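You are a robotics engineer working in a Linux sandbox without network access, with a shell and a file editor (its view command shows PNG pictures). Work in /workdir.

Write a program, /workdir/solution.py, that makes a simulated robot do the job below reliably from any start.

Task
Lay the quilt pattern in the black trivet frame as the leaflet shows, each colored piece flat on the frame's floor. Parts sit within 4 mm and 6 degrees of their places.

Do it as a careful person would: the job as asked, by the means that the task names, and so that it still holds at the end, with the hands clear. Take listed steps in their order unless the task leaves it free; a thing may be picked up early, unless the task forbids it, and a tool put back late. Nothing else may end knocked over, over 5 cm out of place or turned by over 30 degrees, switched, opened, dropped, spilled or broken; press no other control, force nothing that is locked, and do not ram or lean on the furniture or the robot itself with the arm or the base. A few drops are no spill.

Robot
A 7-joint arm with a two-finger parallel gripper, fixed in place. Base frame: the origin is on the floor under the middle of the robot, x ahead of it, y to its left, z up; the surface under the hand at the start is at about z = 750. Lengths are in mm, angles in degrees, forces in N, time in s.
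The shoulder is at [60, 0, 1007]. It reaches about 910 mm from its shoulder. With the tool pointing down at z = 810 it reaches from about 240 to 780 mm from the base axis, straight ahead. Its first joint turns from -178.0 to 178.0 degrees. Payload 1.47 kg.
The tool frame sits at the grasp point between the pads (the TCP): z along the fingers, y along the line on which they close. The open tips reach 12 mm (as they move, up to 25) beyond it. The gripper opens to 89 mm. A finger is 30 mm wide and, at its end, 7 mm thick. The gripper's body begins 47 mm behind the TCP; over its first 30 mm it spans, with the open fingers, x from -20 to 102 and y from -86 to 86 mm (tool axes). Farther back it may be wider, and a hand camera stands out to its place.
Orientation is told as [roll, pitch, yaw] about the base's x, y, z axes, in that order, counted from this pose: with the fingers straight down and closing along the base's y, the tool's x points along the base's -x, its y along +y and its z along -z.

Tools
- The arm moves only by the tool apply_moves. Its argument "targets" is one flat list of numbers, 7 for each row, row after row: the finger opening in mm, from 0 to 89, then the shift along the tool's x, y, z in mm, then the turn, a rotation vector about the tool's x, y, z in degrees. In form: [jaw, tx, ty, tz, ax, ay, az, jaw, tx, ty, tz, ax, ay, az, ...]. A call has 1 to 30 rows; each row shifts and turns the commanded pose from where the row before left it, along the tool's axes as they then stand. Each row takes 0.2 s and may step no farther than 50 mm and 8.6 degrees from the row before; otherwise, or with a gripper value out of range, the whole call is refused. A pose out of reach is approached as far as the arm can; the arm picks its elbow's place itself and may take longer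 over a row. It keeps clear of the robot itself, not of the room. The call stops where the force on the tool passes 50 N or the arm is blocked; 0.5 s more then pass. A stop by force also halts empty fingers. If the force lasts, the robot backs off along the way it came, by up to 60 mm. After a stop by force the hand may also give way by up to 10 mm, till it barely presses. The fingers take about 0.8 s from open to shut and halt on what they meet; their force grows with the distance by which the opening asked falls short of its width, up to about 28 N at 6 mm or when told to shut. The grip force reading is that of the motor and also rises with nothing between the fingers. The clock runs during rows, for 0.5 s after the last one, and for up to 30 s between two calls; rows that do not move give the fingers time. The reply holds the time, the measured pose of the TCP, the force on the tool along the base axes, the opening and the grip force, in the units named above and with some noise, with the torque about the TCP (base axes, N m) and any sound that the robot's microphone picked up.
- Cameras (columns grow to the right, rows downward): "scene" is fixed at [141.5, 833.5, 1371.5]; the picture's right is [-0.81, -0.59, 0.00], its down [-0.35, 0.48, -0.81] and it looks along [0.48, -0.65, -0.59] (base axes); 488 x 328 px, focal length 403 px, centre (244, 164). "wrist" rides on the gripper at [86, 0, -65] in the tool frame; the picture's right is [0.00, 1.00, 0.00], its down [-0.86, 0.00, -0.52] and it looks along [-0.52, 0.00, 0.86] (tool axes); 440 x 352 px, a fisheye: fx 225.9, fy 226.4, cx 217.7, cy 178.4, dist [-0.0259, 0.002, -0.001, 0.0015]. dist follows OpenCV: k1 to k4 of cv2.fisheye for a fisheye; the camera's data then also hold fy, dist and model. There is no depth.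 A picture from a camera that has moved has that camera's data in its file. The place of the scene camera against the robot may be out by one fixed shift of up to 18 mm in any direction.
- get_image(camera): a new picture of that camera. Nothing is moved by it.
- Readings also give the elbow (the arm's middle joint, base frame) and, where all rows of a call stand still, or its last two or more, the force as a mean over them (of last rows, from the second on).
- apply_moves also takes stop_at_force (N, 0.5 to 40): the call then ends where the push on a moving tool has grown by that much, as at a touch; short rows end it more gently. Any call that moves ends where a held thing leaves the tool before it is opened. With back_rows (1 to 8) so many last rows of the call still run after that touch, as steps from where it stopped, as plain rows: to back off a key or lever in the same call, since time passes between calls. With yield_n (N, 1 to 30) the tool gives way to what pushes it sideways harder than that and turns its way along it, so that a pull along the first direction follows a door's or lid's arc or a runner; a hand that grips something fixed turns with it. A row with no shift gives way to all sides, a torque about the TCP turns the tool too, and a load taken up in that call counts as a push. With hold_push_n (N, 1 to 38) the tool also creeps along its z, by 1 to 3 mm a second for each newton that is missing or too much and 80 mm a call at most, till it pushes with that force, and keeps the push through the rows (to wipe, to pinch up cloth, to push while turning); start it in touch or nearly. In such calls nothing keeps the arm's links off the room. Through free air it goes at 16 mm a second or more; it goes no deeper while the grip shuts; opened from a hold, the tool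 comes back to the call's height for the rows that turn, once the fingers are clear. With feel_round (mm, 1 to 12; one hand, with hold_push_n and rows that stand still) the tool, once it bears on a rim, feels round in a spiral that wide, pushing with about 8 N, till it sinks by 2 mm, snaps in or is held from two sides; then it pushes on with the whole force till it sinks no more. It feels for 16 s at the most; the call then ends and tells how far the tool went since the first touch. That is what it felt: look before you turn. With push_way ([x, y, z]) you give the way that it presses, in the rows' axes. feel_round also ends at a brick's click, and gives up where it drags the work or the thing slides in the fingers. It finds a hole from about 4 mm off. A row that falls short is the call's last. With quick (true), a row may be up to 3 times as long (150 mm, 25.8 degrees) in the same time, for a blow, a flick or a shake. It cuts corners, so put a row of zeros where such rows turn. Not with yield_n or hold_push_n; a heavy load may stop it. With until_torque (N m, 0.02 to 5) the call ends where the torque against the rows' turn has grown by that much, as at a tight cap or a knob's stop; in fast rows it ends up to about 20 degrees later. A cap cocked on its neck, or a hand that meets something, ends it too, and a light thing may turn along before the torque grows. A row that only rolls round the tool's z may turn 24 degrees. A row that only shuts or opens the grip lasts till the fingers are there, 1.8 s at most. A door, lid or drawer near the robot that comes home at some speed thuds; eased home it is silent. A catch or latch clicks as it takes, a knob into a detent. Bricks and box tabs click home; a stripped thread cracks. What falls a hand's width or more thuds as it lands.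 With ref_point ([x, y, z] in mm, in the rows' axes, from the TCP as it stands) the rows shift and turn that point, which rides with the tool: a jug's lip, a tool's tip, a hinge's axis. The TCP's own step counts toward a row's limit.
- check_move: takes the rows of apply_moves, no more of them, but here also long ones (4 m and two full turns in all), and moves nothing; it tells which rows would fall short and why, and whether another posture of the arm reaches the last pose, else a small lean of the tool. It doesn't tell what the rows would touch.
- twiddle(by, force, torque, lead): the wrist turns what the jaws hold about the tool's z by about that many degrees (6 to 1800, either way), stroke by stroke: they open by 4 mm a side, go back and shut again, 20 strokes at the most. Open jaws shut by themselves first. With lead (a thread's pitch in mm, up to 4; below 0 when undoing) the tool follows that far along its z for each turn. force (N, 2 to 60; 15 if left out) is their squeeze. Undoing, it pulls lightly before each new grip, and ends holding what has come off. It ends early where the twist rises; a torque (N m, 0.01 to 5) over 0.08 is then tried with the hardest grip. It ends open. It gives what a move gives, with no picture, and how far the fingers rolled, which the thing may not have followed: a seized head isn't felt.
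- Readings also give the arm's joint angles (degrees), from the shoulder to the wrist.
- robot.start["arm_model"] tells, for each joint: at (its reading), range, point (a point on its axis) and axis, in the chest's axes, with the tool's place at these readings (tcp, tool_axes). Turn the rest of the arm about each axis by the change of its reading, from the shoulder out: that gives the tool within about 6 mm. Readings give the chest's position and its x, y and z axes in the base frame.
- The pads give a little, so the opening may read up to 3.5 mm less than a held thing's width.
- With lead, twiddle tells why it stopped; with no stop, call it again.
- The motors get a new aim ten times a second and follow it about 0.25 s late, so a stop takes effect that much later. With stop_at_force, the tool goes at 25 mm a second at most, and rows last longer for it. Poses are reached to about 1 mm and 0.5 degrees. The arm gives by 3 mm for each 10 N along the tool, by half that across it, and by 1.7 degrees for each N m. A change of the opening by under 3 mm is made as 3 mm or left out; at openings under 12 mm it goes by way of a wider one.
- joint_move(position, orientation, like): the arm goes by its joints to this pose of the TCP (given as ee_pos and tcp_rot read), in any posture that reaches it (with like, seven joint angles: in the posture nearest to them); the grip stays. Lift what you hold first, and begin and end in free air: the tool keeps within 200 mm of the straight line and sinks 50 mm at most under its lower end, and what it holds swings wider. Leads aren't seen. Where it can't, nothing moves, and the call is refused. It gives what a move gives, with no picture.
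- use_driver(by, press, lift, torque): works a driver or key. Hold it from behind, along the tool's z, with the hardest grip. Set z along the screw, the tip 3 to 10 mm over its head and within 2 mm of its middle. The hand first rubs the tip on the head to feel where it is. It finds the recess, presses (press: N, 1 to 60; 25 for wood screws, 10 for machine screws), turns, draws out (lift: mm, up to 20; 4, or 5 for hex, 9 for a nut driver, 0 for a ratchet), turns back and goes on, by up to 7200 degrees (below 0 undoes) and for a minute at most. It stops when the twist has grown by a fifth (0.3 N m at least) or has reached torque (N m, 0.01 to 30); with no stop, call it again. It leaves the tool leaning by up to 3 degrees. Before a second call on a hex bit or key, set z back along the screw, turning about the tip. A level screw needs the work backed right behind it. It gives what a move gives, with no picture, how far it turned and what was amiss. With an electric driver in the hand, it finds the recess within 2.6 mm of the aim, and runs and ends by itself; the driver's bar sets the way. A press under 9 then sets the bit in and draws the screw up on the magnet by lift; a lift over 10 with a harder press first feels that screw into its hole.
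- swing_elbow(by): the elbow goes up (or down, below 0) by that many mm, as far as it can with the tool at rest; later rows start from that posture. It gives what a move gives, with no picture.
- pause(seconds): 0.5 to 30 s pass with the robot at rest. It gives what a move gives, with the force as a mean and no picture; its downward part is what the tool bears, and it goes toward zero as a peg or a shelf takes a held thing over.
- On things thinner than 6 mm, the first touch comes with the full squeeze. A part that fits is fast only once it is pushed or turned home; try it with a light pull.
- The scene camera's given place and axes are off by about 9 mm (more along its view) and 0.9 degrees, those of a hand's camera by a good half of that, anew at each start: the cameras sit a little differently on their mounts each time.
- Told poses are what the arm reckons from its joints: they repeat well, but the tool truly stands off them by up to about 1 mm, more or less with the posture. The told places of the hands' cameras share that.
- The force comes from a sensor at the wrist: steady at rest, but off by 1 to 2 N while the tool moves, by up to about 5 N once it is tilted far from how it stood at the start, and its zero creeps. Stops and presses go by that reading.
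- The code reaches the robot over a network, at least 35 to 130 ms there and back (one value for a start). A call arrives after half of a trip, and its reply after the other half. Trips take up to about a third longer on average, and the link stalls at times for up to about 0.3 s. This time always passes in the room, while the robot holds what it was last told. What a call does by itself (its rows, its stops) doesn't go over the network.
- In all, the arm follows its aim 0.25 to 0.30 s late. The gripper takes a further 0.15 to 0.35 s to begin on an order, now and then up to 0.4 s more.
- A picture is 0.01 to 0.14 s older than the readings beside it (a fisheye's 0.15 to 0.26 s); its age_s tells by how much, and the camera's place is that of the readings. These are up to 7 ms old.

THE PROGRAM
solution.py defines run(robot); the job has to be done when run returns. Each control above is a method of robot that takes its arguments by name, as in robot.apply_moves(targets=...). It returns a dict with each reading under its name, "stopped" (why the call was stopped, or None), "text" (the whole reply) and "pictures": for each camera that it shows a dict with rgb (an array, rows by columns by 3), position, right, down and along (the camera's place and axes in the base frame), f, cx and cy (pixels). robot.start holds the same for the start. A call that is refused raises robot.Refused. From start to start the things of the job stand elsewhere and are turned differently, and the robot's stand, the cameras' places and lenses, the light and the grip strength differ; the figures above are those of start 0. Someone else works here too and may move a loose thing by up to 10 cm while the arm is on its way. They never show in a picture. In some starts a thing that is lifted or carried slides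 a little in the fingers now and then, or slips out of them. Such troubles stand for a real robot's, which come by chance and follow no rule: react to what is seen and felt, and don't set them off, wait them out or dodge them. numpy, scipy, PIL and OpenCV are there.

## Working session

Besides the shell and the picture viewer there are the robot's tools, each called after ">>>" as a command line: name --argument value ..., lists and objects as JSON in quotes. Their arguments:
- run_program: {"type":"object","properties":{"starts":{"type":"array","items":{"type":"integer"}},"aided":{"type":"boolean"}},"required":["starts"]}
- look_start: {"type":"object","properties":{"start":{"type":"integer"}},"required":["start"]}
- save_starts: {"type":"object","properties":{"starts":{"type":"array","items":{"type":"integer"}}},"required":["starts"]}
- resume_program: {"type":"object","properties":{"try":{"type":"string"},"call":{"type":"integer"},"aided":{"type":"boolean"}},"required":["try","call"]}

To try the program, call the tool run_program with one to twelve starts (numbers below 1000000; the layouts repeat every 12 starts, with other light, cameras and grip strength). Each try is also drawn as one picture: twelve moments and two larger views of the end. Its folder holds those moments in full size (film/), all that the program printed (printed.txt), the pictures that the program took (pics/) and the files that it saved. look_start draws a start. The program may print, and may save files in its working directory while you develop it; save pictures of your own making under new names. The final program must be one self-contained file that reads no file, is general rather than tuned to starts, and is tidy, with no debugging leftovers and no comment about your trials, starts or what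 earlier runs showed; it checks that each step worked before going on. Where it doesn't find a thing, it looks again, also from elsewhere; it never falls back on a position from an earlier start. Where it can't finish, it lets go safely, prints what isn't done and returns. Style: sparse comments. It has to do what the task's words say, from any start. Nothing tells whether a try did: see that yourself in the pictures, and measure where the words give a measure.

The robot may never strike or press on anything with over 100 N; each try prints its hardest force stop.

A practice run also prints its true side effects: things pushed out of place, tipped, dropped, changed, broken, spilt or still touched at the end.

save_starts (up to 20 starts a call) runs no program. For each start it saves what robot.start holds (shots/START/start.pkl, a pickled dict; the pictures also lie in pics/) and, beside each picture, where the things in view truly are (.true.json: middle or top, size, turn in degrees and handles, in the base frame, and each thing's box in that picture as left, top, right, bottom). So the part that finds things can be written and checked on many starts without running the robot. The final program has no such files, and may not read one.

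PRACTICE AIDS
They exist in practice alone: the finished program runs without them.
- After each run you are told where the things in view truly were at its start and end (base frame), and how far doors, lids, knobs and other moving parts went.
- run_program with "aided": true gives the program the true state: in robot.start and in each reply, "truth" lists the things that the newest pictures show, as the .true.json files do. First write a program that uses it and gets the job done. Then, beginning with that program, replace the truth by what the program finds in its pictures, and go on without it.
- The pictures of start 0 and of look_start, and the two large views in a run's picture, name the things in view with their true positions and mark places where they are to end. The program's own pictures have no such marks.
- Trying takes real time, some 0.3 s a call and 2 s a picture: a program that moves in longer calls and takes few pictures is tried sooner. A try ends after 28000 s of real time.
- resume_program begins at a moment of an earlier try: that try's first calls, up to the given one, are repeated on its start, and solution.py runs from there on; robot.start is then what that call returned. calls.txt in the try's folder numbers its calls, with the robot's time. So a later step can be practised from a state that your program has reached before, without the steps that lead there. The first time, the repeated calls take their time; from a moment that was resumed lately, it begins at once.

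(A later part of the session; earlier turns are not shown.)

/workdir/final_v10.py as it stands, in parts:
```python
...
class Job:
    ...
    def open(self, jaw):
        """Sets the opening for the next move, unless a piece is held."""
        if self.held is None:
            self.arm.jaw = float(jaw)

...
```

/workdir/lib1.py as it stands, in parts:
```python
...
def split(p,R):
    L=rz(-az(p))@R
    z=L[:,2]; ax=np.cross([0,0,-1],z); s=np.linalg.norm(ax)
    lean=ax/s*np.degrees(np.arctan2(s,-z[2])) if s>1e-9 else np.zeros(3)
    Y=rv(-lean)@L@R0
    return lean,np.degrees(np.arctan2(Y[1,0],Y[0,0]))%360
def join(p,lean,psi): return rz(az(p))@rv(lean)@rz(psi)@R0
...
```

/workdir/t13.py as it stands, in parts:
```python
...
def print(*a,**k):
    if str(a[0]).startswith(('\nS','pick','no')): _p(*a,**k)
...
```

```bash
cd /workdir && cat src/e_pieces.py && cat t32.py t34.py && ls && ls tries 2>/dev/null | tail -5
```

```text
WIDE, SLACK = 16.0, 0.4


class Piece:
    """`place` is its middle in the frame, `way` the heading of its length there, `box` where it was last seen.

    Beside a roomy piece's place the frame is still empty enough for the fingers.
    """

    def __init__(self, colour, length, width, place, way):
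        self.colour, self.half = colour, np.array([length, width, THICK]) / 2
        self.place, self.way = np.array([*place, FLOOR + THICK / 2]), way
        self.place[1 - way // 90] += SLACK * np.sign(place[1 - way // 90])
        self.roomy = colour not in ("yellow", "red")
        self.box, self.score, self.laid, self.proud = None, 0.0, False, False

    def __str__(self):
        return f"{self.colour} {2 * self.half[0]:.0f} mm piece"

    def home(self, frame):
        return Box(frame.world(self.place), frame.R @ rz(self.way), self.half)

    def outward(self, frame):
        """The way across the piece to the nearer wall; none for the middle one."""
        across = 1 - self.way // 90
        return frame.R[:, across] * np.sign(self.place[across])


def pattern():
    """The leaflet's pieces in its order, from the outside in; x is its right and y its top."""
    pieces = []
    for k, colour in enumerate(COLOURS[:8]):
        length, out = 152 - WIDE * k, 68 - WIDE * (k // 2)
        if k % 2 == 0:
            places = (0, out), (-out, -8)
        else:
            places = (8, -out), (out, 0)
        pieces += [Piece(colour, length, WIDE, places[0], 0), Piece(colour, length - WIDE, WIDE, places[1], 90)]
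    return pieces + [Piece("red", 24, 24, (0, 0), 0)]


def upright(box):
    """The same cuboid with its z axis up, or with its y axis up if it lies on its side."""
    k = 2 if abs(box.R[2, 2]) > 0.3 else 1
    return box if box.R[2, k] > 0 else Box(box.c, box.R * [1, -1, -1], box.half)


def judge(box, colour, shots, others, sigma=(8, 8, 6, 15, 10, 15), **options):
    box, edges = fit_box(box, colour, shots, others, sigma, **options)
    filled, stray = overlap(box, colour, shots, others)
    return edges + filled - 1.5 * stray - 0.1 * max(0, TABLE - 2 - (box.c[2] - box.rise)), upright(box)


def doubt(box, colour, shots, hiding, others):
    """How far the pictures are from showing the colour up to both ends of the box and no farther."""
    local = np.array(list(itertools.product(box.half[0] + [-9, -6, -3, 5, 8, 11], (-4, 0, 4), (-3, 0, 3))))
    inside, total = local[:, 0] < box.half[0], 0
    for points in (box.world(local), box.world(-local)):
        right = count = 0
        for shot in shots:
            past = shot.sees(points, hiding) & (box.grown(1.5).entry(shot.eye, points - shot.eye) == np.inf)
            seen = np.array([inside & shot.sees(points, others), ~inside & past])
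            shown = sample(shot.mask(colour).astype(np.float32), shot.project(points)) > 0.5
            right, count = right + (seen & (shown == inside)).sum(1), count + seen.sum(1)
        total += 1 - ((right + 0.5) / (count + 1)).min()
    return total


def levelled(box, colour, shots, others, level, lengthwise=5, **options):
    """The best pose near the box that lies level on a surface of that height."""
    k = 1 + int(np.abs(box.R[2, 1:]).argmax())
    box = Box([*box.c[:2], level + box.half[k]], rz(box.yaw) @ turn(X * 90 * (k == 1)), box.half)
    sigma = np.full(6, 0.02)
    sigma[[0, 3 - k, 3 + k]] = lengthwise, 5, 5
    return judge(box, colour, shots, others, sigma, **options)


def settled(score, box, colour, shots, others, levels):
    """Prefers a pose that lies level on one of these heights where the pictures allow it."""
    boxes = [box] + [Box(box.c, rz(box.yaw), box.half)] * (box.tilt > 45)
    fits = [levelled(b, colour, shots, others, level, reaches=(2.5, 2, 1.5)) for b in boxes for level in levels]
    best = max(fits, key=lambda fit: fit[0])
    return (max(best[0], score), best[1]) if best[0] > score - 0.12 else (score, box)


def closest(shots, box, count):
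    """The pictures that show most of a box's length, the nearest first."""
    line = box.world(np.outer(np.linspace(-1, 1, 5), X * box.half[0]))
    ranked = [(s.sees(line, border=12).sum(), -norm(s.eye - box.c), k) for k, s in enumerate(shots)]
    return [shots[k] for seen, _, k in sorted(ranked, reverse=True)[:count] if seen > 2]


def hull(shots, colour, guess, others):
    """Middle, heading and pitch of the space round a guess that every picture sees in the colour."""
    axes = [np.arange(-h, h + 1, 2.5) for h in guess.half + [8, 5, 0]]
    local = np.stack(np.meshgrid(*axes), -1).reshape(-1, 3)
    points, yes, no = guess.world(local), 0, 0
    for shot in shots:
        seen = in_view(shot, points, others)
        shown = sample(opened(shot.mask(colour), 3).astype(np.float32), shot.project(points)) > 0.5
        yes, no = yes + (seen & shown), no + (seen & ~shown)
    local = local[(yes > 1) & (yes > 4 * no)]
    if len(local) < 30:
        return None
    yaw, pitch = np.degrees(np.arctan(np.polyfit(local[:, 0], local[:, 1:], 1)[0])) * (guess.half[0] > 26)
    return guess.world(local.mean(0)), guess.yaw + yaw, -pitch


def best_pose(piece, point, yaw, pitch, shots, others):
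    """Tries the ways in which a piece can lie, flat, on its side or propped on an edge."""
    starts = [(0, pitch, roll) for roll in (0, 90, 35, -35)]
    if piece.half[0] < 30:
        starts += [(0, pitch + sign * 350 / piece.half[0] / 1.3, roll) for sign in (1, -1) for roll in (0, 90)]
    if piece.half[0] < 13:
        starts += [(0, pitch, roll) for pitch in (18, -18) for roll in (22, -22)]
        starts += [(90, 0, 0), (90, 0, 90), (0, 90, 0), (90, 90, 0)]
    boxes = [Box(point, rz(yaw + spin) @ turn(Y * pitch) @ turn(X * roll), piece.half) for spin, pitch, roll in starts]
    return max((judge(box, piece.colour, shots, others) for box in boxes), key=lambda fit: fit[0])


def sightings(pieces, shots, middle, extent, hiding, others, wanted=None):
    """Scored poses, each with its pictures, for pieces of one colour, from every patch of that colour."""
    colour, found, mask = pieces[0].colour, [], False
    for z in (13, 24):
        grid, share, count = top_view(shots, lambda s: opened(s.mask(colour), 3), middle, extent, TABLE + z, hiding)
        mask = mask | opened((share > 0.6) & (count > 1), 3)
    for xy, yaw, length, width in blobs(grid, mask, 110):
        guess = Box([*xy, TABLE + 19], rz(yaw), [length / 2, width / 2, 27])
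        near = closest(shots, guess, 4)
        solid = hull(near, colour, guess, hiding) if width < 60 and length < 190 else None
        for piece in pieces if solid else []:
            lack = 2 * piece.half[0] - length
            shifts = [0] if -26 < lack < 22 else []
            if piece is wanted and 14 < lack < piece.half[0] * 1.5:
                shifts += [-lack / 2, lack / 2]
            for shift in shifts:
                point = solid[0] + rz(solid[1]) @ turn(Y * solid[2]) @ X * shift
                found.append((piece, *best_pose(piece, point, *solid[1:], near, others), near))
    return found
import json,glob,re,sys,numpy as np
d=sys.argv[1]
C=[l.split() for l in open(d+'/calls.txt')]
J=sorted(glob.glob(d+'/pics/*_wrist.json'),key=lambda f:int(re.findall(r'(\d+)_wrist',f)[0]))[1:]
I=[i for i,c in enumerate(C) if c[3]=='get_image']
print(len(J),len(I))
out=[]
for k,(i,f) in enumerate(zip(I,J)):
    j=json.load(open(f)); p=np.round(j['position']).astype(int)
    n=(I[k+1] if k+1<len(I) else len(C))-i-1
    if n>2:
        dt=np.diff([float(c[1]) for c in C[i:i+n+1]])
        out.append(f"{C[i][0]} {p[0]},{p[1]} n{n}: "+' '.join('%d'%round(x*10) for x in dt[:12]))
print('\n'.join(out))
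import json,glob,re,sys,numpy as np,cv2
from dev import sheet,build
exec(build())
d=sys.argv[1]; centre=np.array(eval(sys.argv[2]),float); calls=list(map(int,sys.argv[3:]))
C=[l.split() for l in open(d+'/calls.txt')]
J=sorted(glob.glob(d+'/pics/*_wrist.json'),key=lambda f:int(re.findall(r'(\d+)_wrist',f)[0]))[1:]
I=[int(c[0]) for c in C if c[3]=='get_image']
ims=[]
for c in calls:
    k=int(np.searchsorted(I,c)); j=json.load(open(J[k])); im=cv2.imread(J[k][:-4]+'png')
    q=(centre-j['position'])@np.array([j['right'],j['down'],j['along']]).T; r=np.hypot(*q[:2])
    uv=q[:2]/r*np.arctan2(r,q[2])*j['f']+[j['cx'],j['cy']]
    u=np.clip(uv.astype(int)-130,0,[180,92]); im=cv2.resize(im[u[1]:u[1]+260,u[0]:u[0]+260],None,fx=1.5,fy=1.5,interpolation=cv2.INTER_CUBIC)
    cv2.putText(im,str(I[k]),(5,20),0,.7,(255,255,255),2); ims.append(im)
sheet(ims,4)
dev.py
devcal.py
e1.py
ed.py
final_v10.py
held.pkl
heldres.pkl
keep_solution.py
kin.py
lib0.py
lib1.py
lint.py
mk.py
mont.py
p.py
pics
probe.py
probe2.py
probe3.py
rec.py
rep.py
replay.py
runs
shots
solution.py
src
src_v1
src_v10
src_v2
src_v3
src_v4
src_v5
src_v6
src_v7
src_v8
src_v9
start0
t1.py
t10.py
t11.py
t12.py
t13.py
t14.py
t15.py
t16.py
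t17.py
t18.py
t19.py
t2.py
t20.py
t21.py
t22.py
t23.py
t24.py
t25.py
t26.py
t27.py
t28.py
t29.py
t3.py
t30.py
t31.py
t32.py
t33.py
t34.py
t4.py
t5.py
t6.py
t7.py
t8.py
t9.py
v
x1.py
x2.py
x3.py
x9.py
x_grip.py
```

```bash
cd /workdir && ls runs | grep 041 | head -20; sed -n 195,275p runs/041_start117/calls.txt | cut -c1-200; cat rec.py; cat mk.py; cat ed.py; cat probe3.py
```

```text
041_start112
041_start113
041_start114
041_start115
041_start116
041_start117
041_start118
041_start119
041_start120
041_start121
041_start122
041_start123
195 267.7 s apply_moves
196 268.5 s apply_moves
197 269.5 s apply_moves
198 271.4 s apply_moves
199 273.4 s apply_moves
200 274.2 s apply_moves
201 275.0 s apply_moves
202 275.9 s apply_moves
203 276.9 s apply_moves
204 277.9 s apply_moves
205 278.9 s apply_moves
206 280.1 s apply_moves
207 280.2 s get_image
208 281.7 s apply_moves
209 281.8 s get_image
210 287.8 s apply_moves
211 287.9 s get_image
212 289.4 s apply_moves
213 289.5 s get_image
214 291.3 s apply_moves
215 291.4 s get_image
216 292.5 s apply_moves
217 294.1 s apply_moves
218 294.9 s apply_moves
219 296.1 s apply_moves
220 297.6 s apply_moves
221 299.4 s apply_moves
222 300.4 s apply_moves
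223 303.6 s apply_moves
224 303.7 s get_image
225 305.0 s apply_moves
226 305.1 s get_image
227 306.7 s apply_moves
228 307.5 s apply_moves
229 308.7 s apply_moves
230 309.5 s apply_moves
231 310.3 s apply_moves
232 311.4 s apply_moves
233 312.2 s apply_moves
234 313.2 s apply_moves
235 315.0 s apply_moves
236 315.8 s apply_moves
237 317.4 s apply_moves
238 318.7 s apply_moves
239 318.8 s get_image
240 320.1 s apply_moves
241 320.2 s get_image
242 321.5 s apply_moves
243 322.4 s apply_moves
244 323.6 s apply_moves
245 324.4 s apply_moves
246 325.4 s apply_moves
247 326.2 s apply_moves
248 327.0 s apply_moves
249 327.8 s apply_moves
250 328.7 s apply_moves
251 329.7 s apply_moves
252 331.1 s apply_moves
253 332.0 s apply_moves
254 333.6 s apply_moves
255 334.8 s apply_moves
256 336.6 s apply_moves
257 337.4 s apply_moves
258 338.3 s apply_moves
259 339.7 s apply_moves
260 341.9 s apply_moves
261 342.7 s apply_moves
262 343.7 s apply_moves
263 345.6 s apply_moves
264 346.4 s apply_moves
265 348.4 s apply_moves
266 349.2 s apply_moves
267 350.0 s apply_moves
268 351.1 s apply_moves
269 352.1 s apply_moves
270 353.1 s apply_moves
271 354.3 s apply_moves
272 354.4 s get_image
273 355.9 s apply_moves
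274 356.0 s get_image
275 358.0 s apply_moves


import pickle as _pk, zlib as _z
class _Rec:
    def __init__(s, robot):
        s.r, s.start, s.Refused, s.log = robot, robot.start, robot.Refused, [('start', {}, dict(robot.start))]
    def __getattr__(s, name):
        def call(**kw):
            out = getattr(s.r, name)(**kw)
            s.log.append((name, kw, dict(out)))
            return out
        return call
    def save(s):
        _pk.dump(s.log, open('log.pkl', 'wb'))
_run = run
_lines = []
def log(*a, end='\n'):
    _lines.append(' '.join(map(str, a)) + end)
def run(robot):
    r = _Rec(robot)
    try:
        _run(r)
    finally:
        r.save()
        open('debug.txt', 'w').write(''.join(_lines))
import sys,re
from dev import build
parts, *extra = sys.argv[1:]
text = build(*([] if parts in ('all', 'final') else parts))
if parts == 'final': text = re.sub(r'(?m)^ *log\(.*\n', '', text)
open('solution.py', 'w').write(text + ''.join(open(f).read() for f in extra))
def sub(path, a, b):
    path='/workdir/src/'+[f for f in __import__('os').listdir('/workdir/src') if f.startswith(path)][0]
    s=open(path).read(); assert s.count(a)==1,(path,a,s.count(a)); open(path,'w').write(s.replace(a,b))
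def cut(path, a, b, new):
    path='/workdir/src/'+[f for f in __import__('os').listdir('/workdir/src') if f.startswith(path)][0]
    s=open(path).read(); i=s.index(a); j=s.index(b,i) if b else len(s); open(path,'w').write(s[:i]+new+s[j:])
import numpy as np
from scipy.spatial.transform import Rotation
def run(robot):
    r = robot.start
    R = Rotation.from_euler("xyz", r["tcp_rot"], degrees=True).as_matrix() @ np.diag([-1.0, 1, -1])
    d = R.T @ np.array([np.cos(np.radians(143.5)), np.sin(np.radians(143.5)), 0]) * 3
    r = robot.apply_moves(targets=[0, *d.tolist(), 0, 0, 0] * 15, stop_at_force=14)
    print(r["ee_pos"], r["contact_force"], r["gripper_width"], r["grip_force"], (r["stopped"] or "")[:70])
```

```bash
cd /workdir && cat > solution.py <<'E'
def run(robot):
    r = robot.start
    print(r["ee_pos"], r["tcp_rot"], r["contact_force"], r["gripper_width"], (r["stopped"] or "")[:90])
    print([(t["name"], t.get("middle") or t.get("top"), t.get("turn")) for t in r.get("truth", [])][:3] if 0 else "")
E
```

```text
(no output)
```

>>> resume_program --try "041_start117" --call 235

```text
start 117: the program ran to its end; ended at 315 s after 0 calls; force stops 0; side effects: trivet log13 is still touched; picture: runs/042_start117/film.png
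truly, at the start (base frame, mm): trivet frame middle [622.0, 83.0, 756.0], turned -170.0 degrees; square inlay block middle [708.0, -238.0, 764.0], turned -164.0 degrees; short inlay log middle [517.0, 235.0, 763.0], turned -53.0 degrees; long inlay log middle [655.0, -142.0, 764.0], turned -19.0 degrees; short inlay log middle [545.0, 332.0, 764.0], turned -25.0 degrees; long inlay log middle [617.0, 483.0, 761.0], turned 109.0 degrees; short inlay log middle [539.0, -178.0, 764.0], turned -103.0 degrees; long inlay log middle [648.0, 266.0, 764.0], turned -94.0 degrees; short inlay log middle [693.0, 283.0, 764.0], turned 91.0 degrees; long inlay log middle [699.0, -286.0, 764.0], turned 12.0 degrees; short inlay log middle [524.0, 380.0, 764.0], turned 6.0 degrees; long inlay log middle [655.0, 387.0, 764.0], turned -94.0 degrees; short inlay log middle [747.0, 283.0, 764.0], turned -94.0 degrees; long inlay log middle [761.0, -114.0, 764.0], turned 97.0 degrees; short inlay log middle [601.0, 300.0, 764.0], turned -94.0 degrees; long inlay log middle [567.0, -349.0, 762.0], turned -166.0 degrees
truly, at the end (base frame, mm): trivet frame middle [622.0, 83.0, 756.0], turned -170.0 degrees; square inlay block middle [708.0, -238.0, 764.0], turned -164.0 degrees; short inlay log middle [517.0, 235.0, 763.0], turned -53.0 degrees; long inlay log middle [655.0, -142.0, 764.0], turned -19.0 degrees; short inlay log middle [545.0, 332.0, 764.0], turned -25.0 degrees; short inlay log middle [539.0, -178.0, 764.0], turned -103.0 degrees; long inlay log middle [648.0, 265.0, 764.0], turned -94.0 degrees; long inlay log middle [699.0, -286.0, 764.0], turned 12.0 degrees; short inlay log middle [524.0, 380.0, 764.0], turned 6.0 degrees; long inlay log middle [761.0, -114.0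, 764.0], turned 97.0 degrees; short inlay log middle [631.0, 33.0, 763.0], turned -169.0 degrees; long inlay log middle [556.0, 64.0, 763.0], turned 100.0 degrees; short inlay log middle [602.0, 149.0, 762.0], turned 10.0 degrees; long inlay log middle [690.0, 95.0, 762.0], turned -80.0 degrees; second log board middle [660.0, -211.0, 754.0], turned -89.0 degrees; trivet leaflet middle [920.0, 91.0, 883.0], turned -86.0 degrees
[630.1, 32.4, 789.6] [0.1, 1.7, -169.1] [3.8, 0.1, 0.2] 15.6 stopped in row 5: the force on the tool changed by as much as was asked; the commanded pos
```

```bash
cd /workdir && cp final_v10.py solution.py && python3 - <<'E'
import glob,re,collections
S=collections.defaultdict(list)
for f in sorted(glob.glob('runs/032*/debug.txt')+glob.glob('runs/026*/debug.txt')+glob.glob('runs/034*/debug.txt')):
    cur=None
    for l in open(f):
        m=re.match(r'pick (\w+ \d+)',l)
        if m: cur=m.group(1)
        m=re.search(r'slid ([\d.-]+) ([\d.-]+) \[\s*([\d.-]+)',l)
        if m: S[cur].append('%s/%s/%s'%m.groups())
        if 'CAUGHT' in l: S[cur].append('C:'+l.strip().split('CAUGHT')[1][:10])
for k,v in S.items(): print(k,' '.join(v))
E
```

```text
purple 152 1.4/3.0/0.2 1.2/3.8/0.1 0.7/2.4/0.4 2.2/2.9/0.5 1.3/3.5/-0.5 2.2/3.1/0.8 1.4/2.9/0.3 0.6/3.0/-0.8 0.7/2.3/-0.1 0.7/2.7/-0.6 0.7/2.5/-0.2 0.5/3.3/-1. 2.3/2.4/1.7 2.3/2.6/0.9 0.5/3.5/-1.6 0.7/2.7/0. 0.7/2.3/-0.2 1.4/2.9/-0.5 1.5/2.5/0.3 0.6/3.1/-1. 1.4/2.8/0.6 0.7/2.4/-0.2 1.5/2.3/0.2 1.3/3.3/-0.
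purple 136 3.0/3.2/1.5 0.7/2.4/0.2 1.4/3.2/0.6 1.3/3.3/0.9 1.5/2.6/0.8 2.2/2.8/1. 1.3/3.6/0.9 1.5/2.4/0.6 2.1/3.4/1.1 2.2/3.1/0.9 1.5/2.4/0.4 1.3/3.7/0.5 1.3/3.6/0.4 1.6/2.2/0.5 1.5/2.5/0.2 0.7/2.6/0.3 0.6/2.9/-0.2 0.6/3.0/0.4 2.1/3.6/1. 2.1/3.6/0.9 2.2/2.8/1. 0.7/2.5/0.4 1.2/3.9/0.8 1.5/2.7/0.6
orange 136 2.2/3.0/1. 0.7/2.5/-0.1 1.5/2.5/0.8 1.3/3.4/0.8 2.1/3.5/0.9 1.3/3.6/0.7 1.4/2.8/0.6 2.2/2.9/0.7 2.3/2.6/1.6 1.5/2.4/0.8 1.3/3.3/0.6 1.5/2.4/0.5 1.4/3.0/0.7 1.4/2.9/0.7 1.5/2.5/1. 1.6/2.2/0.7 0.6/2.9/-0.3 1.4/3.0/0.5 2.1/3.3/1.3 1.5/2.6/0.7 2.2/3.2/1. 2.2/3.1/1.1 1.5/2.4/1.2 1.5/2.5/0.7
orange 120 1.5/2.4/-0.1 1.5/2.6/0.1 1.5/2.5/0.5 1.5/2.6/0.4 1.5/2.7/-0.1 1.5/2.6/0. 1.4/3.0/0.5 1.5/2.7/0.4 1.4/2.8/0.3 1.5/2.4/0.3 0.7/2.3/0.7 1.5/2.4/0.3 2.2/2.9/0.9 1.5/2.5/0.6 1.5/2.7/0.4 1.4/3.1/0.4 1.4/2.8/0.3 1.5/2.3/0.4 1.4/3.1/0.4 1.5/2.7/0.3 1.4/3.2/0.6 1.6/2.2/0.1 1.4/2.8/0.2 1.3/3.5/0.2
green 120 1.5/2.7/0.7 2.3/2.5/1. 2.4/2.2/0.8 3.1/2.7/0.8 2.1/3.6/0.4 2.2/3.2/0.7 2.3/2.4/0.7 1.5/2.3/0.6 2.2/2.9/1.1 2.3/2.7/1. 2.3/2.4/1.6 3.0/2.9/0.5 2.3/2.7/0.9 1.5/2.5/1.1 0.4/3.9/-2. 2.4/2.2/1.2 1.5/2.5/0.8 C: lowering 1.4/2.8/0.4 1.6/2.2/-0.1 1.5/2.5/0.6 1.4/3.0/0.5 1.5/2.3/0.8 1.6/2.2/0.9 1.5/2.6/0.5 1.5/2.3/0.6
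green 104 2.2/3.2/1.3 1.6/2.2/0.9 1.5/2.6/0.7 2.1/3.7/1.2 1.5/2.6/0.9 1.5/2.7/0.8 1.6/2.2/0.7 1.5/2.3/0.6 1.5/2.3/1.1 1.5/2.4/0.8 0.7/2.3/0.5 1.3/3.4/0.4 2.3/2.3/1. 1.4/2.9/1. 0.6/3.0/0.1 1.3/3.3/0.4 2.3/2.6/1. 2.3/2.3/1. 1.3/3.7/0.8 2.9/3.4/1.2 2.2/3.2/1.3 2.3/2.6/0.9 2.1/3.5/1. 1.5/2.7/0.6
cream 104 2.3/2.5/1.1 1.5/2.7/0.5 2.0/3.8/1.2 1.5/2.7/0.8 2.3/2.6/1. 2.2/2.8/0.8 2.3/2.6/1.3 2.2/3.1/1.3 1.5/2.5/0.4 2.3/2.7/1.3 2.2/3.0/1.1 2.3/2.6/1. 2.1/3.6/0.8 1.5/2.6/0.8 2.3/2.5/0.8 2.2/2.8/0.6 1.5/2.4/0.7 2.4/2.2/1.2 3.0/3.0/2.2 1.5/2.5/0.9 1.5/2.7/1. 1.5/2.4/1. 2.2/2.9/1.2 1.6/2.2/1.
cream 88 1.5/2.6/0.5 1.5/2.5/0.8 2.3/2.4/0.9 3.0/2.8/1.3 1.5/2.4/1. 2.3/2.6/0.4 1.5/2.4/0.3 2.3/2.7/1.4 0.7/2.7/-0.4 1.4/2.9/0.6 3.1/2.3/1.5 1.5/2.7/1.1 2.2/2.8/0.9 1.5/2.5/0.1 2.3/2.7/0.4 2.9/3.3/1.1 2.1/3.6/0.7 2.3/2.3/0.7 3.1/2.7/1.6 1.4/2.8/1. 2.2/3.0/0.6 2.3/2.6/0.9 2.2/2.9/1.1 0.8/2.2/0.3
blue 88 3.1/2.7/1.6 2.3/2.7/1.5 3.7/3.3/2.1 2.3/2.6/1.1 2.3/2.3/1.3 1.5/2.3/1.4 2.3/2.6/1.3 3.2/2.2/1.6 2.3/2.5/1.7 3.0/2.8/1.9 2.3/2.5/1.2 2.2/3.0/1.5 1.5/2.4/1.3 2.3/2.7/1.2 1.5/2.3/0.6 2.9/3.6/1.6 2.3/2.5/1.5 2.3/2.4/1.3 2.3/2.7/1.2 2.3/2.6/1.2 2.2/3.2/1.2 1.5/2.5/1.1 2.3/2.5/0.9 2.3/2.5/1.6
blue 72 2.3/2.4/1.7 1.5/2.7/0.7 2.2/2.8/1.1 2.3/2.4/0.9 2.2/3.2/0.4 1.5/2.3/1.4 1.2/3.9/0.9 3.1/2.6/1.8 1.4/2.8/1. 2.1/3.5/1.8 2.1/3.3/1.4 1.3/3.6/0.7 2.1/3.4/1. 1.2/3.8/0.3 1.5/2.5/0.8 1.4/3.0/0.7 1.3/3.3/1.4 1.3/3.4/0.7 1.4/2.9/0.7 1.4/3.2/0.6 2.2/3.2/1.1 2.3/2.3/1.5 2.3/2.7/1.3 1.4/2.8/0.8
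pink 72 2.2/2.8/1.1 2.7/4.5/1.4 1.5/2.3/1. 1.4/2.8/0.6 2.2/2.8/1.1 2.2/2.8/1.2 2.3/2.6/1.2 2.3/2.5/1. 2.2/2.8/1.1 2.2/3.2/1. 2.2/2.9/0.9 2.1/3.3/0.8 1.3/3.6/0.5 2.3/2.3/1.3 2.3/2.5/1.2 2.2/3.0/1.3 3.1/2.4/1.9 2.1/3.3/1.5 2.2/2.8/0.7 1.4/2.8/1.5 1.5/2.7/0.9 2.3/2.6/1.2 1.6/2.2/1.2 2.1/3.6/1.2
pink 56 2.3/2.5/1.7 3.1/2.7/2. 2.3/2.3/1.5 3.1/2.4/1.9 2.8/4.1/1.4 2.3/2.5/1.9 2.3/2.6/1.6 2.3/2.6/1.3 3.1/2.6/2.5 3.1/2.7/1.4 3.1/2.6/1.4 3.0/3.2/2. 3.1/2.6/2.4 3.0/2.9/1.6 3.1/2.5/2.1 3.0/3.1/1.5 3.1/2.4/2.3 2.3/2.3/1.5 3.0/2.9/1.9 3.0/2.9/1.7 3.1/2.7/1.4 2.3/2.7/1.5 2.2/3.2/1.4 3.0/3.1/1.5
teal 56 3.1/2.3/2.3 3.8/3.1/2.6 3.7/3.5/2. 3.0/3.2/2.2 2.9/3.3/1.8 3.2/2.2/1.5 3.2/2.2/1.9 3.0/2.9/1.8 3.0/3.2/1.7 3.9/2.4/2.6 3.1/2.6/2.2 3.1/2.7/1.9 3.0/3.2/1.8 3.9/2.4/2.2 3.8/2.9/2.1 2.3/2.3/2.1 3.9/2.4/1.7 2.2/2.9/1.4 3.1/2.7/2.1 2.3/2.6/1.7 3.9/2.7/2.3 2.4/2.2/1.6 2.3/2.7/1.6 2.3/2.6/1.5
teal 40 2.3/2.6/0.7 1.4/3.1/0.8 2.2/3.0/1.2 2.1/3.5/1.2 2.2/2.8/1.3 2.1/3.4/1.5 3.0/3.2/2.2 2.2/3.1/1.4 2.1/3.5/0.8 2.0/3.9/1.2 2.3/2.4/1.4 1.5/2.7/1.2 2.1/3.3/1.4 1.4/2.9/0.8 2.4/2.2/0.8 3.1/2.7/2.4 1.4/2.8/1. 2.9/3.4/2. 1.4/3.1/0.7 2.2/3.2/1.2 1.5/2.7/0.9 2.3/2.3/2.1 1.4/2.9/0.7
yellow 24 C: C:
red 24 C: C: C:
```

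```bash
cd /workdir && cat > solution.py <<'E'
def run(robot):
    r = robot.start
    print(r["ee_pos"], r["tcp_rot"], r["contact_force"], r["gripper_width"], (r["stopped"] or "")[:90])
E
ls runs/042_start117 runs/042_start117/pics | head -30; cat runs/042_start117/calls.txt | tail -3; ls runs/041_start117/pics | head; cat runs/041_start117/pics/003_wrist.json
```

```text
runs/042_start117:
calls.txt
film
film.png
printed.txt
solution.py
233 312.2 s apply_moves
234 313.2 s apply_moves
235 315.0 s apply_moves
000_scene.json
000_scene.png
000_wrist.json
000_wrist.png
004_wrist.json
004_wrist.png
006_wrist.json
006_wrist.png
008_wrist.json
008_wrist.pngls: cannot access 'runs/042_start117/pics': No such file or directory
cat: runs/041_start117/pics/003_wrist.json: No such file or directory
```

>>> resume_program --try "041_start117" --call 236

```text
start 117: the program ran to its end; ended at 316 s after 0 calls; force stops 0; side effects: trivet log13 is still touched; picture: runs/043_start117/film.png
truly, at the start (base frame, mm): trivet frame middle [622.0, 83.0, 756.0], turned -170.0 degrees; square inlay block middle [708.0, -238.0, 764.0], turned -164.0 degrees; short inlay log middle [517.0, 235.0, 763.0], turned -53.0 degrees; long inlay log middle [655.0, -142.0, 764.0], turned -19.0 degrees; short inlay log middle [545.0, 332.0, 764.0], turned -25.0 degrees; long inlay log middle [617.0, 483.0, 761.0], turned 109.0 degrees; short inlay log middle [539.0, -178.0, 764.0], turned -103.0 degrees; long inlay log middle [648.0, 266.0, 764.0], turned -94.0 degrees; short inlay log middle [693.0, 283.0, 764.0], turned 91.0 degrees; long inlay log middle [699.0, -286.0, 764.0], turned 12.0 degrees; short inlay log middle [524.0, 380.0, 764.0], turned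 6.0 degrees; long inlay log middle [655.0, 387.0, 764.0], turned -94.0 degrees; short inlay log middle [747.0, 283.0, 764.0], turned -94.0 degrees; long inlay log middle [761.0, -114.0, 764.0], turned 97.0 degrees; short inlay log middle [601.0, 300.0, 764.0], turned -94.0 degrees; long inlay log middle [567.0, -349.0, 762.0], turned -166.0 degrees
truly, at the end (base frame, mm): trivet frame middle [622.0, 83.0, 756.0], turned -170.0 degrees; square inlay block middle [708.0, -238.0, 764.0], turned -164.0 degrees; short inlay log middle [517.0, 235.0, 763.0], turned -53.0 degrees; long inlay log middle [655.0, -142.0, 764.0], turned -19.0 degrees; short inlay log middle [545.0, 332.0, 764.0], turned -25.0 degrees; short inlay log middle [539.0, -178.0, 764.0], turned -103.0 degrees; long inlay log middle [648.0, 265.0, 764.0], turned -94.0 degrees; long inlay log middle [699.0, -286.0, 764.0], turned 12.0 degrees; short inlay log middle [524.0, 380.0, 764.0], turned 6.0 degrees; long inlay log middle [761.0, -114.0, 764.0], turned 97.0 degrees; short inlay log middle [631.0, 33.0, 763.0], turned -169.0 degrees; long inlay log middle [556.0, 64.0, 763.0], turned 100.0 degrees; short inlay log middle [602.0, 149.0, 762.0], turned 10.0 degrees; long inlay log middle [690.0, 95.0, 762.0], turned -80.0 degrees; second log board middle [660.0, -211.0, 754.0], turned -89.0 degrees; trivet leaflet middle [920.0, 91.0, 883.0], turned -86.0 degrees
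[630.2, 32.4, 789.4] [0.1, 1.5, -169.1] [1.6, 0.2, 0.1] 15.6
```

>>> resume_program --try "041_start117" --call 237

```text
start 117: the program ran to its end; ended at 317 s after 0 calls; force stops 0; side effects: trivet log13 is still touched; picture: runs/044_start117/film.png
truly, at the start (base frame, mm): trivet frame middle [622.0, 83.0, 756.0], turned -170.0 degrees; square inlay block middle [708.0, -238.0, 764.0], turned -164.0 degrees; short inlay log middle [517.0, 235.0, 763.0], turned -53.0 degrees; long inlay log middle [655.0, -142.0, 764.0], turned -19.0 degrees; short inlay log middle [545.0, 332.0, 764.0], turned -25.0 degrees; long inlay log middle [617.0, 483.0, 761.0], turned 109.0 degrees; short inlay log middle [539.0, -178.0, 764.0], turned -103.0 degrees; long inlay log middle [648.0, 266.0, 764.0], turned -94.0 degrees; short inlay log middle [693.0, 283.0, 764.0], turned 91.0 degrees; long inlay log middle [699.0, -286.0, 764.0], turned 12.0 degrees; short inlay log middle [524.0, 380.0, 764.0], turned 6.0 degrees; long inlay log middle [655.0, 387.0, 764.0], turned -94.0 degrees; short inlay log middle [747.0, 283.0, 764.0], turned -94.0 degrees; long inlay log middle [761.0, -114.0, 764.0], turned 97.0 degrees; short inlay log middle [601.0, 300.0, 764.0], turned -94.0 degrees; long inlay log middle [567.0, -349.0, 762.0], turned -166.0 degrees
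truly, at the end (base frame, mm): trivet frame middle [622.0, 83.0, 756.0], turned -170.0 degrees; square inlay block middle [708.0, -238.0, 764.0], turned -164.0 degrees; short inlay log middle [517.0, 235.0, 763.0], turned -53.0 degrees; long inlay log middle [655.0, -142.0, 764.0], turned -19.0 degrees; short inlay log middle [545.0, 332.0, 764.0], turned -25.0 degrees; short inlay log middle [539.0, -178.0, 764.0], turned -103.0 degrees; long inlay log middle [648.0, 265.0, 764.0], turned -94.0 degrees; short inlay log middle [693.0, 283.0, 764.0], turned 91.0 degrees; long inlay log middle [699.0, -286.0, 764.0], turned 12.0 degrees; short inlay log middle [524.0, 380.0, 764.0], turned 6.0 degrees; long inlay log middle [655.0, 387.0, 764.0], turned -94.0 degrees; short inlay log middle [747.0, 283.0, 764.0], turned -94.0 degrees; long inlay log middle [761.0, -114.0, 764.0], turned 97.0 degrees; short inlay log middle [631.0, 33.0, 793.0], turned -169.0 degrees; long inlay log middle [556.0, 64.0, 762.0], turned 100.0 degrees; short inlay log middle [602.0, 149.0, 762.0], turned 10.0 degrees
[630.7, 32.1, 819.7] [0.1, 1.5, -169.1] [0.3, 0.0, -0.3] 15.6
```

>>> resume_program --try "041_start117" --call 234

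```text
start 117: the program ran to its end; ended at 313 s after 0 calls; force stops 0; side effects: trivet log13 is still touched; picture: runs/045_start117/film.png
truly, at the start (base frame, mm): trivet frame middle [622.0, 83.0, 756.0], turned -170.0 degrees; square inlay block middle [708.0, -238.0, 764.0], turned -164.0 degrees; short inlay log middle [517.0, 235.0, 763.0], turned -53.0 degrees; long inlay log middle [655.0, -142.0, 764.0], turned -19.0 degrees; short inlay log middle [545.0, 332.0, 764.0], turned -25.0 degrees; long inlay log middle [617.0, 483.0, 761.0], turned 109.0 degrees; short inlay log middle [539.0, -178.0, 764.0], turned -103.0 degrees; long inlay log middle [648.0, 266.0, 764.0], turned -94.0 degrees; short inlay log middle [693.0, 283.0, 764.0], turned 91.0 degrees; long inlay log middle [699.0, -286.0, 764.0], turned 12.0 degrees; short inlay log middle [524.0, 380.0, 764.0], turned 6.0 degrees; long inlay log middle [655.0, 387.0, 764.0], turned -94.0 degrees; short inlay log middle [747.0, 283.0, 764.0], turned -94.0 degrees; long inlay log middle [761.0, -114.0, 764.0], turned 97.0 degrees; short inlay log middle [601.0, 300.0, 764.0], turned -94.0 degrees; long inlay log middle [567.0, -349.0, 762.0], turned -166.0 degrees
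truly, at the end (base frame, mm): trivet frame middle [622.0, 83.0, 756.0], turned -170.0 degrees; square inlay block middle [708.0, -238.0, 764.0], turned -164.0 degrees; short inlay log middle [517.0, 235.0, 763.0], turned -53.0 degrees; long inlay log middle [655.0, -142.0, 764.0], turned -19.0 degrees; short inlay log middle [545.0, 332.0, 764.0], turned -25.0 degrees; short inlay log middle [539.0, -178.0, 764.0], turned -103.0 degrees; long inlay log middle [648.0, 265.0, 764.0], turned -94.0 degrees; long inlay log middle [699.0, -286.0, 764.0], turned 12.0 degrees; short inlay log middle [524.0, 380.0, 764.0], turned 6.0 degrees; long inlay log middle [761.0, -114.0, 764.0], turned 97.0 degrees; short inlay log middle [630.0, 33.0, 768.0], turned -169.0 degrees; long inlay log middle [556.0, 64.0, 763.0], turned 100.0 degrees; short inlay log middle [602.0, 149.0, 762.0], turned 10.0 degrees; long inlay log middle [690.0, 95.0, 762.0], turned -80.0 degrees; second log board middle [660.0, -211.0, 754.0], turned -89.0 degrees; trivet leaflet middle [920.0, 91.0, 883.0], turned -86.0 degrees
[629.7, 32.5, 795.7] [0.1, 1.8, -169.1] [4.5, 1.2, -0.1] 15.6
```

>>> resume_program --try "041_start117" --call 272

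```text
start 117: the program ran to its end; ended at 354 s after 0 calls; force stops 0; side effects: none; picture: runs/046_start117/film.png
truly, at the start (base frame, mm): trivet frame middle [622.0, 83.0, 756.0], turned -170.0 degrees; square inlay block middle [708.0, -238.0, 764.0], turned -164.0 degrees; short inlay log middle [517.0, 235.0, 763.0], turned -53.0 degrees; long inlay log middle [655.0, -142.0, 764.0], turned -19.0 degrees; short inlay log middle [545.0, 332.0, 764.0], turned -25.0 degrees; long inlay log middle [617.0, 483.0, 761.0], turned 109.0 degrees; short inlay log middle [539.0, -178.0, 764.0], turned -103.0 degrees; long inlay log middle [648.0, 266.0, 764.0], turned -94.0 degrees; short inlay log middle [693.0, 283.0, 764.0], turned 91.0 degrees; long inlay log middle [699.0, -286.0, 764.0], turned 12.0 degrees; short inlay log middle [524.0, 380.0, 764.0], turned 6.0 degrees; long inlay log middle [655.0, 387.0, 764.0], turned -94.0 degrees; short inlay log middle [747.0, 283.0, 764.0], turned -94.0 degrees; long inlay log middle [761.0, -114.0, 764.0], turned 97.0 degrees; short inlay log middle [601.0, 300.0, 764.0], turned -94.0 degrees; long inlay log middle [567.0, -349.0, 762.0], turned -166.0 degrees
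truly, at the end (base frame, mm): trivet frame middle [622.0, 83.0, 756.0], turned -170.0 degrees; square inlay block middle [708.0, -238.0, 764.0], turned -164.0 degrees; short inlay log middle [517.0, 235.0, 763.0], turned -53.0 degrees; long inlay log middle [655.0, -142.0, 764.0], turned -19.0 degrees; short inlay log middle [545.0, 332.0, 764.0], turned -25.0 degrees; short inlay log middle [539.0, -178.0, 764.0], turned -103.0 degrees; long inlay log middle [648.0, 265.0, 764.0], turned -94.0 degrees; long inlay log middle [699.0, -286.0, 764.0], turned 12.0 degrees; short inlay log middle [524.0, 380.0, 764.0], turned 6.0 degrees; long inlay log middle [761.0, -114.0, 764.0], turned 97.0 degrees; short inlay log middle [635.0, 16.0, 762.0], turned -170.0 degrees; long inlay log middle [556.0, 64.0, 765.0], turned 98.0 degrees; short inlay log middle [602.0, 149.0, 762.0], turned 10.0 degrees; long inlay log middle [689.0, 95.0, 762.0], turned -80.0 degrees; second log board middle [660.0, -211.0, 754.0], turned -89.0 degrees; trivet leaflet middle [920.0, 91.0, 883.0], turned -86.0 degrees
[610.6, -22.2, 830.1] [-0.1, -0.1, -169.1] [0.4, 0.0, -0.1] 30.0
```

```bash
cd /workdir && python3 t32.py runs/041_start117 | sed -n 1,24p
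```

```text
179 179
49 755,484 n19: 10 16 9 8 8 16 14 10 12 42 12 25
73 472,292 n9: 10 17 8 8 12 12 10 12 33
85 704,9 n29: 15 8 18 8 8 11 8 10 10 8 19 14
123 574,-268 n9: 11 16 9 8 15 10 11 10 40
135 686,164 n26: 15 9 12 8 10 8 14 16 8 14 12 19
170 648,-355 n8: 10 17 8 12 14 11 12 43
181 571,-22 n25: 15 12 8 11 8 14 13 8 14 14 18 9
215 606,385 n8: 11 16 8 12 15 18 10 32
226 716,30 n12: 16 8 12 8 8 11 8 10 18 8 16 13
241 712,30 n30: 13 9 12 8 10 8 8 8 9 10 14 9
280 773,-199 n10: 10 16 9 9 8 12 10 10 11 22
293 689,8 n34: 18 8 9 12 8 8 9 10 8 8 8 10
336 750,327 n14: 11 18 12 14 10 12 59 12 24 8 19 12
355 372,234 n10: 10 17 8 8 8 12 10 11 12 40
368 689,148 n28: 15 12 8 8 8 11 8 8 10 19 8 15
405 660,473 n10: 11 16 8 8 8 13 10 10 13 60
418 588,-21 n26: 16 12 8 12 8 10 17 9 14 14 18 8
453 589,392 n9: 11 16 8 8 12 10 11 18 29
465 715,46 n31: 15 14 8 10 9 8 8 8 8 11 18 8
505 780,-269 n10: 10 18 9 8 8 12 10 10 13 38
518 672,5 n29: 17 13 8 10 8 8 8 11 19 8 12 14
556 691,368 n10: 12 16 8 8 8 13 14 10 12 35
569 691,132 n24: 16 12 8 10 9 8 12 19 8 14 14 19
```

>>> resume_program --try "041_start117" --call 253

```text
start 117: the program ran to its end; ended at 332 s after 0 calls; force stops 0; side effects: trivet log13 is still touched; picture: runs/047_start117/film.png
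truly, at the start (base frame, mm): trivet frame middle [622.0, 83.0, 756.0], turned -170.0 degrees; square inlay block middle [708.0, -238.0, 764.0], turned -164.0 degrees; short inlay log middle [517.0, 235.0, 763.0], turned -53.0 degrees; long inlay log middle [655.0, -142.0, 764.0], turned -19.0 degrees; short inlay log middle [545.0, 332.0, 764.0], turned -25.0 degrees; long inlay log middle [617.0, 483.0, 761.0], turned 109.0 degrees; short inlay log middle [539.0, -178.0, 764.0], turned -103.0 degrees; long inlay log middle [648.0, 266.0, 764.0], turned -94.0 degrees; short inlay log middle [693.0, 283.0, 764.0], turned 91.0 degrees; long inlay log middle [699.0, -286.0, 764.0], turned 12.0 degrees; short inlay log middle [524.0, 380.0, 764.0], turned 6.0 degrees; long inlay log middle [655.0, 387.0, 764.0], turned -94.0 degrees; short inlay log middle [747.0, 283.0, 764.0], turned -94.0 degrees; long inlay log middle [761.0, -114.0, 764.0], turned 97.0 degrees; short inlay log middle [601.0, 300.0, 764.0], turned -94.0 degrees; long inlay log middle [567.0, -349.0, 762.0], turned -166.0 degrees
truly, at the end (base frame, mm): trivet frame middle [622.0, 83.0, 756.0], turned -170.0 degrees; square inlay block middle [708.0, -238.0, 764.0], turned -164.0 degrees; short inlay log middle [517.0, 235.0, 763.0], turned -53.0 degrees; long inlay log middle [655.0, -142.0, 764.0], turned -19.0 degrees; short inlay log middle [545.0, 332.0, 764.0], turned -25.0 degrees; short inlay log middle [539.0, -178.0, 764.0], turned -103.0 degrees; long inlay log middle [648.0, 265.0, 764.0], turned -94.0 degrees; long inlay log middle [699.0, -286.0, 764.0], turned 12.0 degrees; short inlay log middle [524.0, 380.0, 764.0], turned 6.0 degrees; long inlay log middle [761.0, -114.0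, 764.0], turned 97.0 degrees; short inlay log middle [632.0, 33.0, 763.0], turned -169.0 degrees; long inlay log middle [556.0, 64.0, 765.0], turned 98.0 degrees; short inlay log middle [602.0, 149.0, 762.0], turned 10.0 degrees; long inlay log middle [690.0, 95.0, 763.0], turned -80.0 degrees; second log board middle [660.0, -211.0, 754.0], turned -89.0 degrees; trivet leaflet middle [920.0, 91.0, 883.0], turned -86.0 degrees
[631.1, 32.2, 789.0] [-0.3, 2.7, -169.1] [-3.2, -0.6, 1.5] 15.6
```

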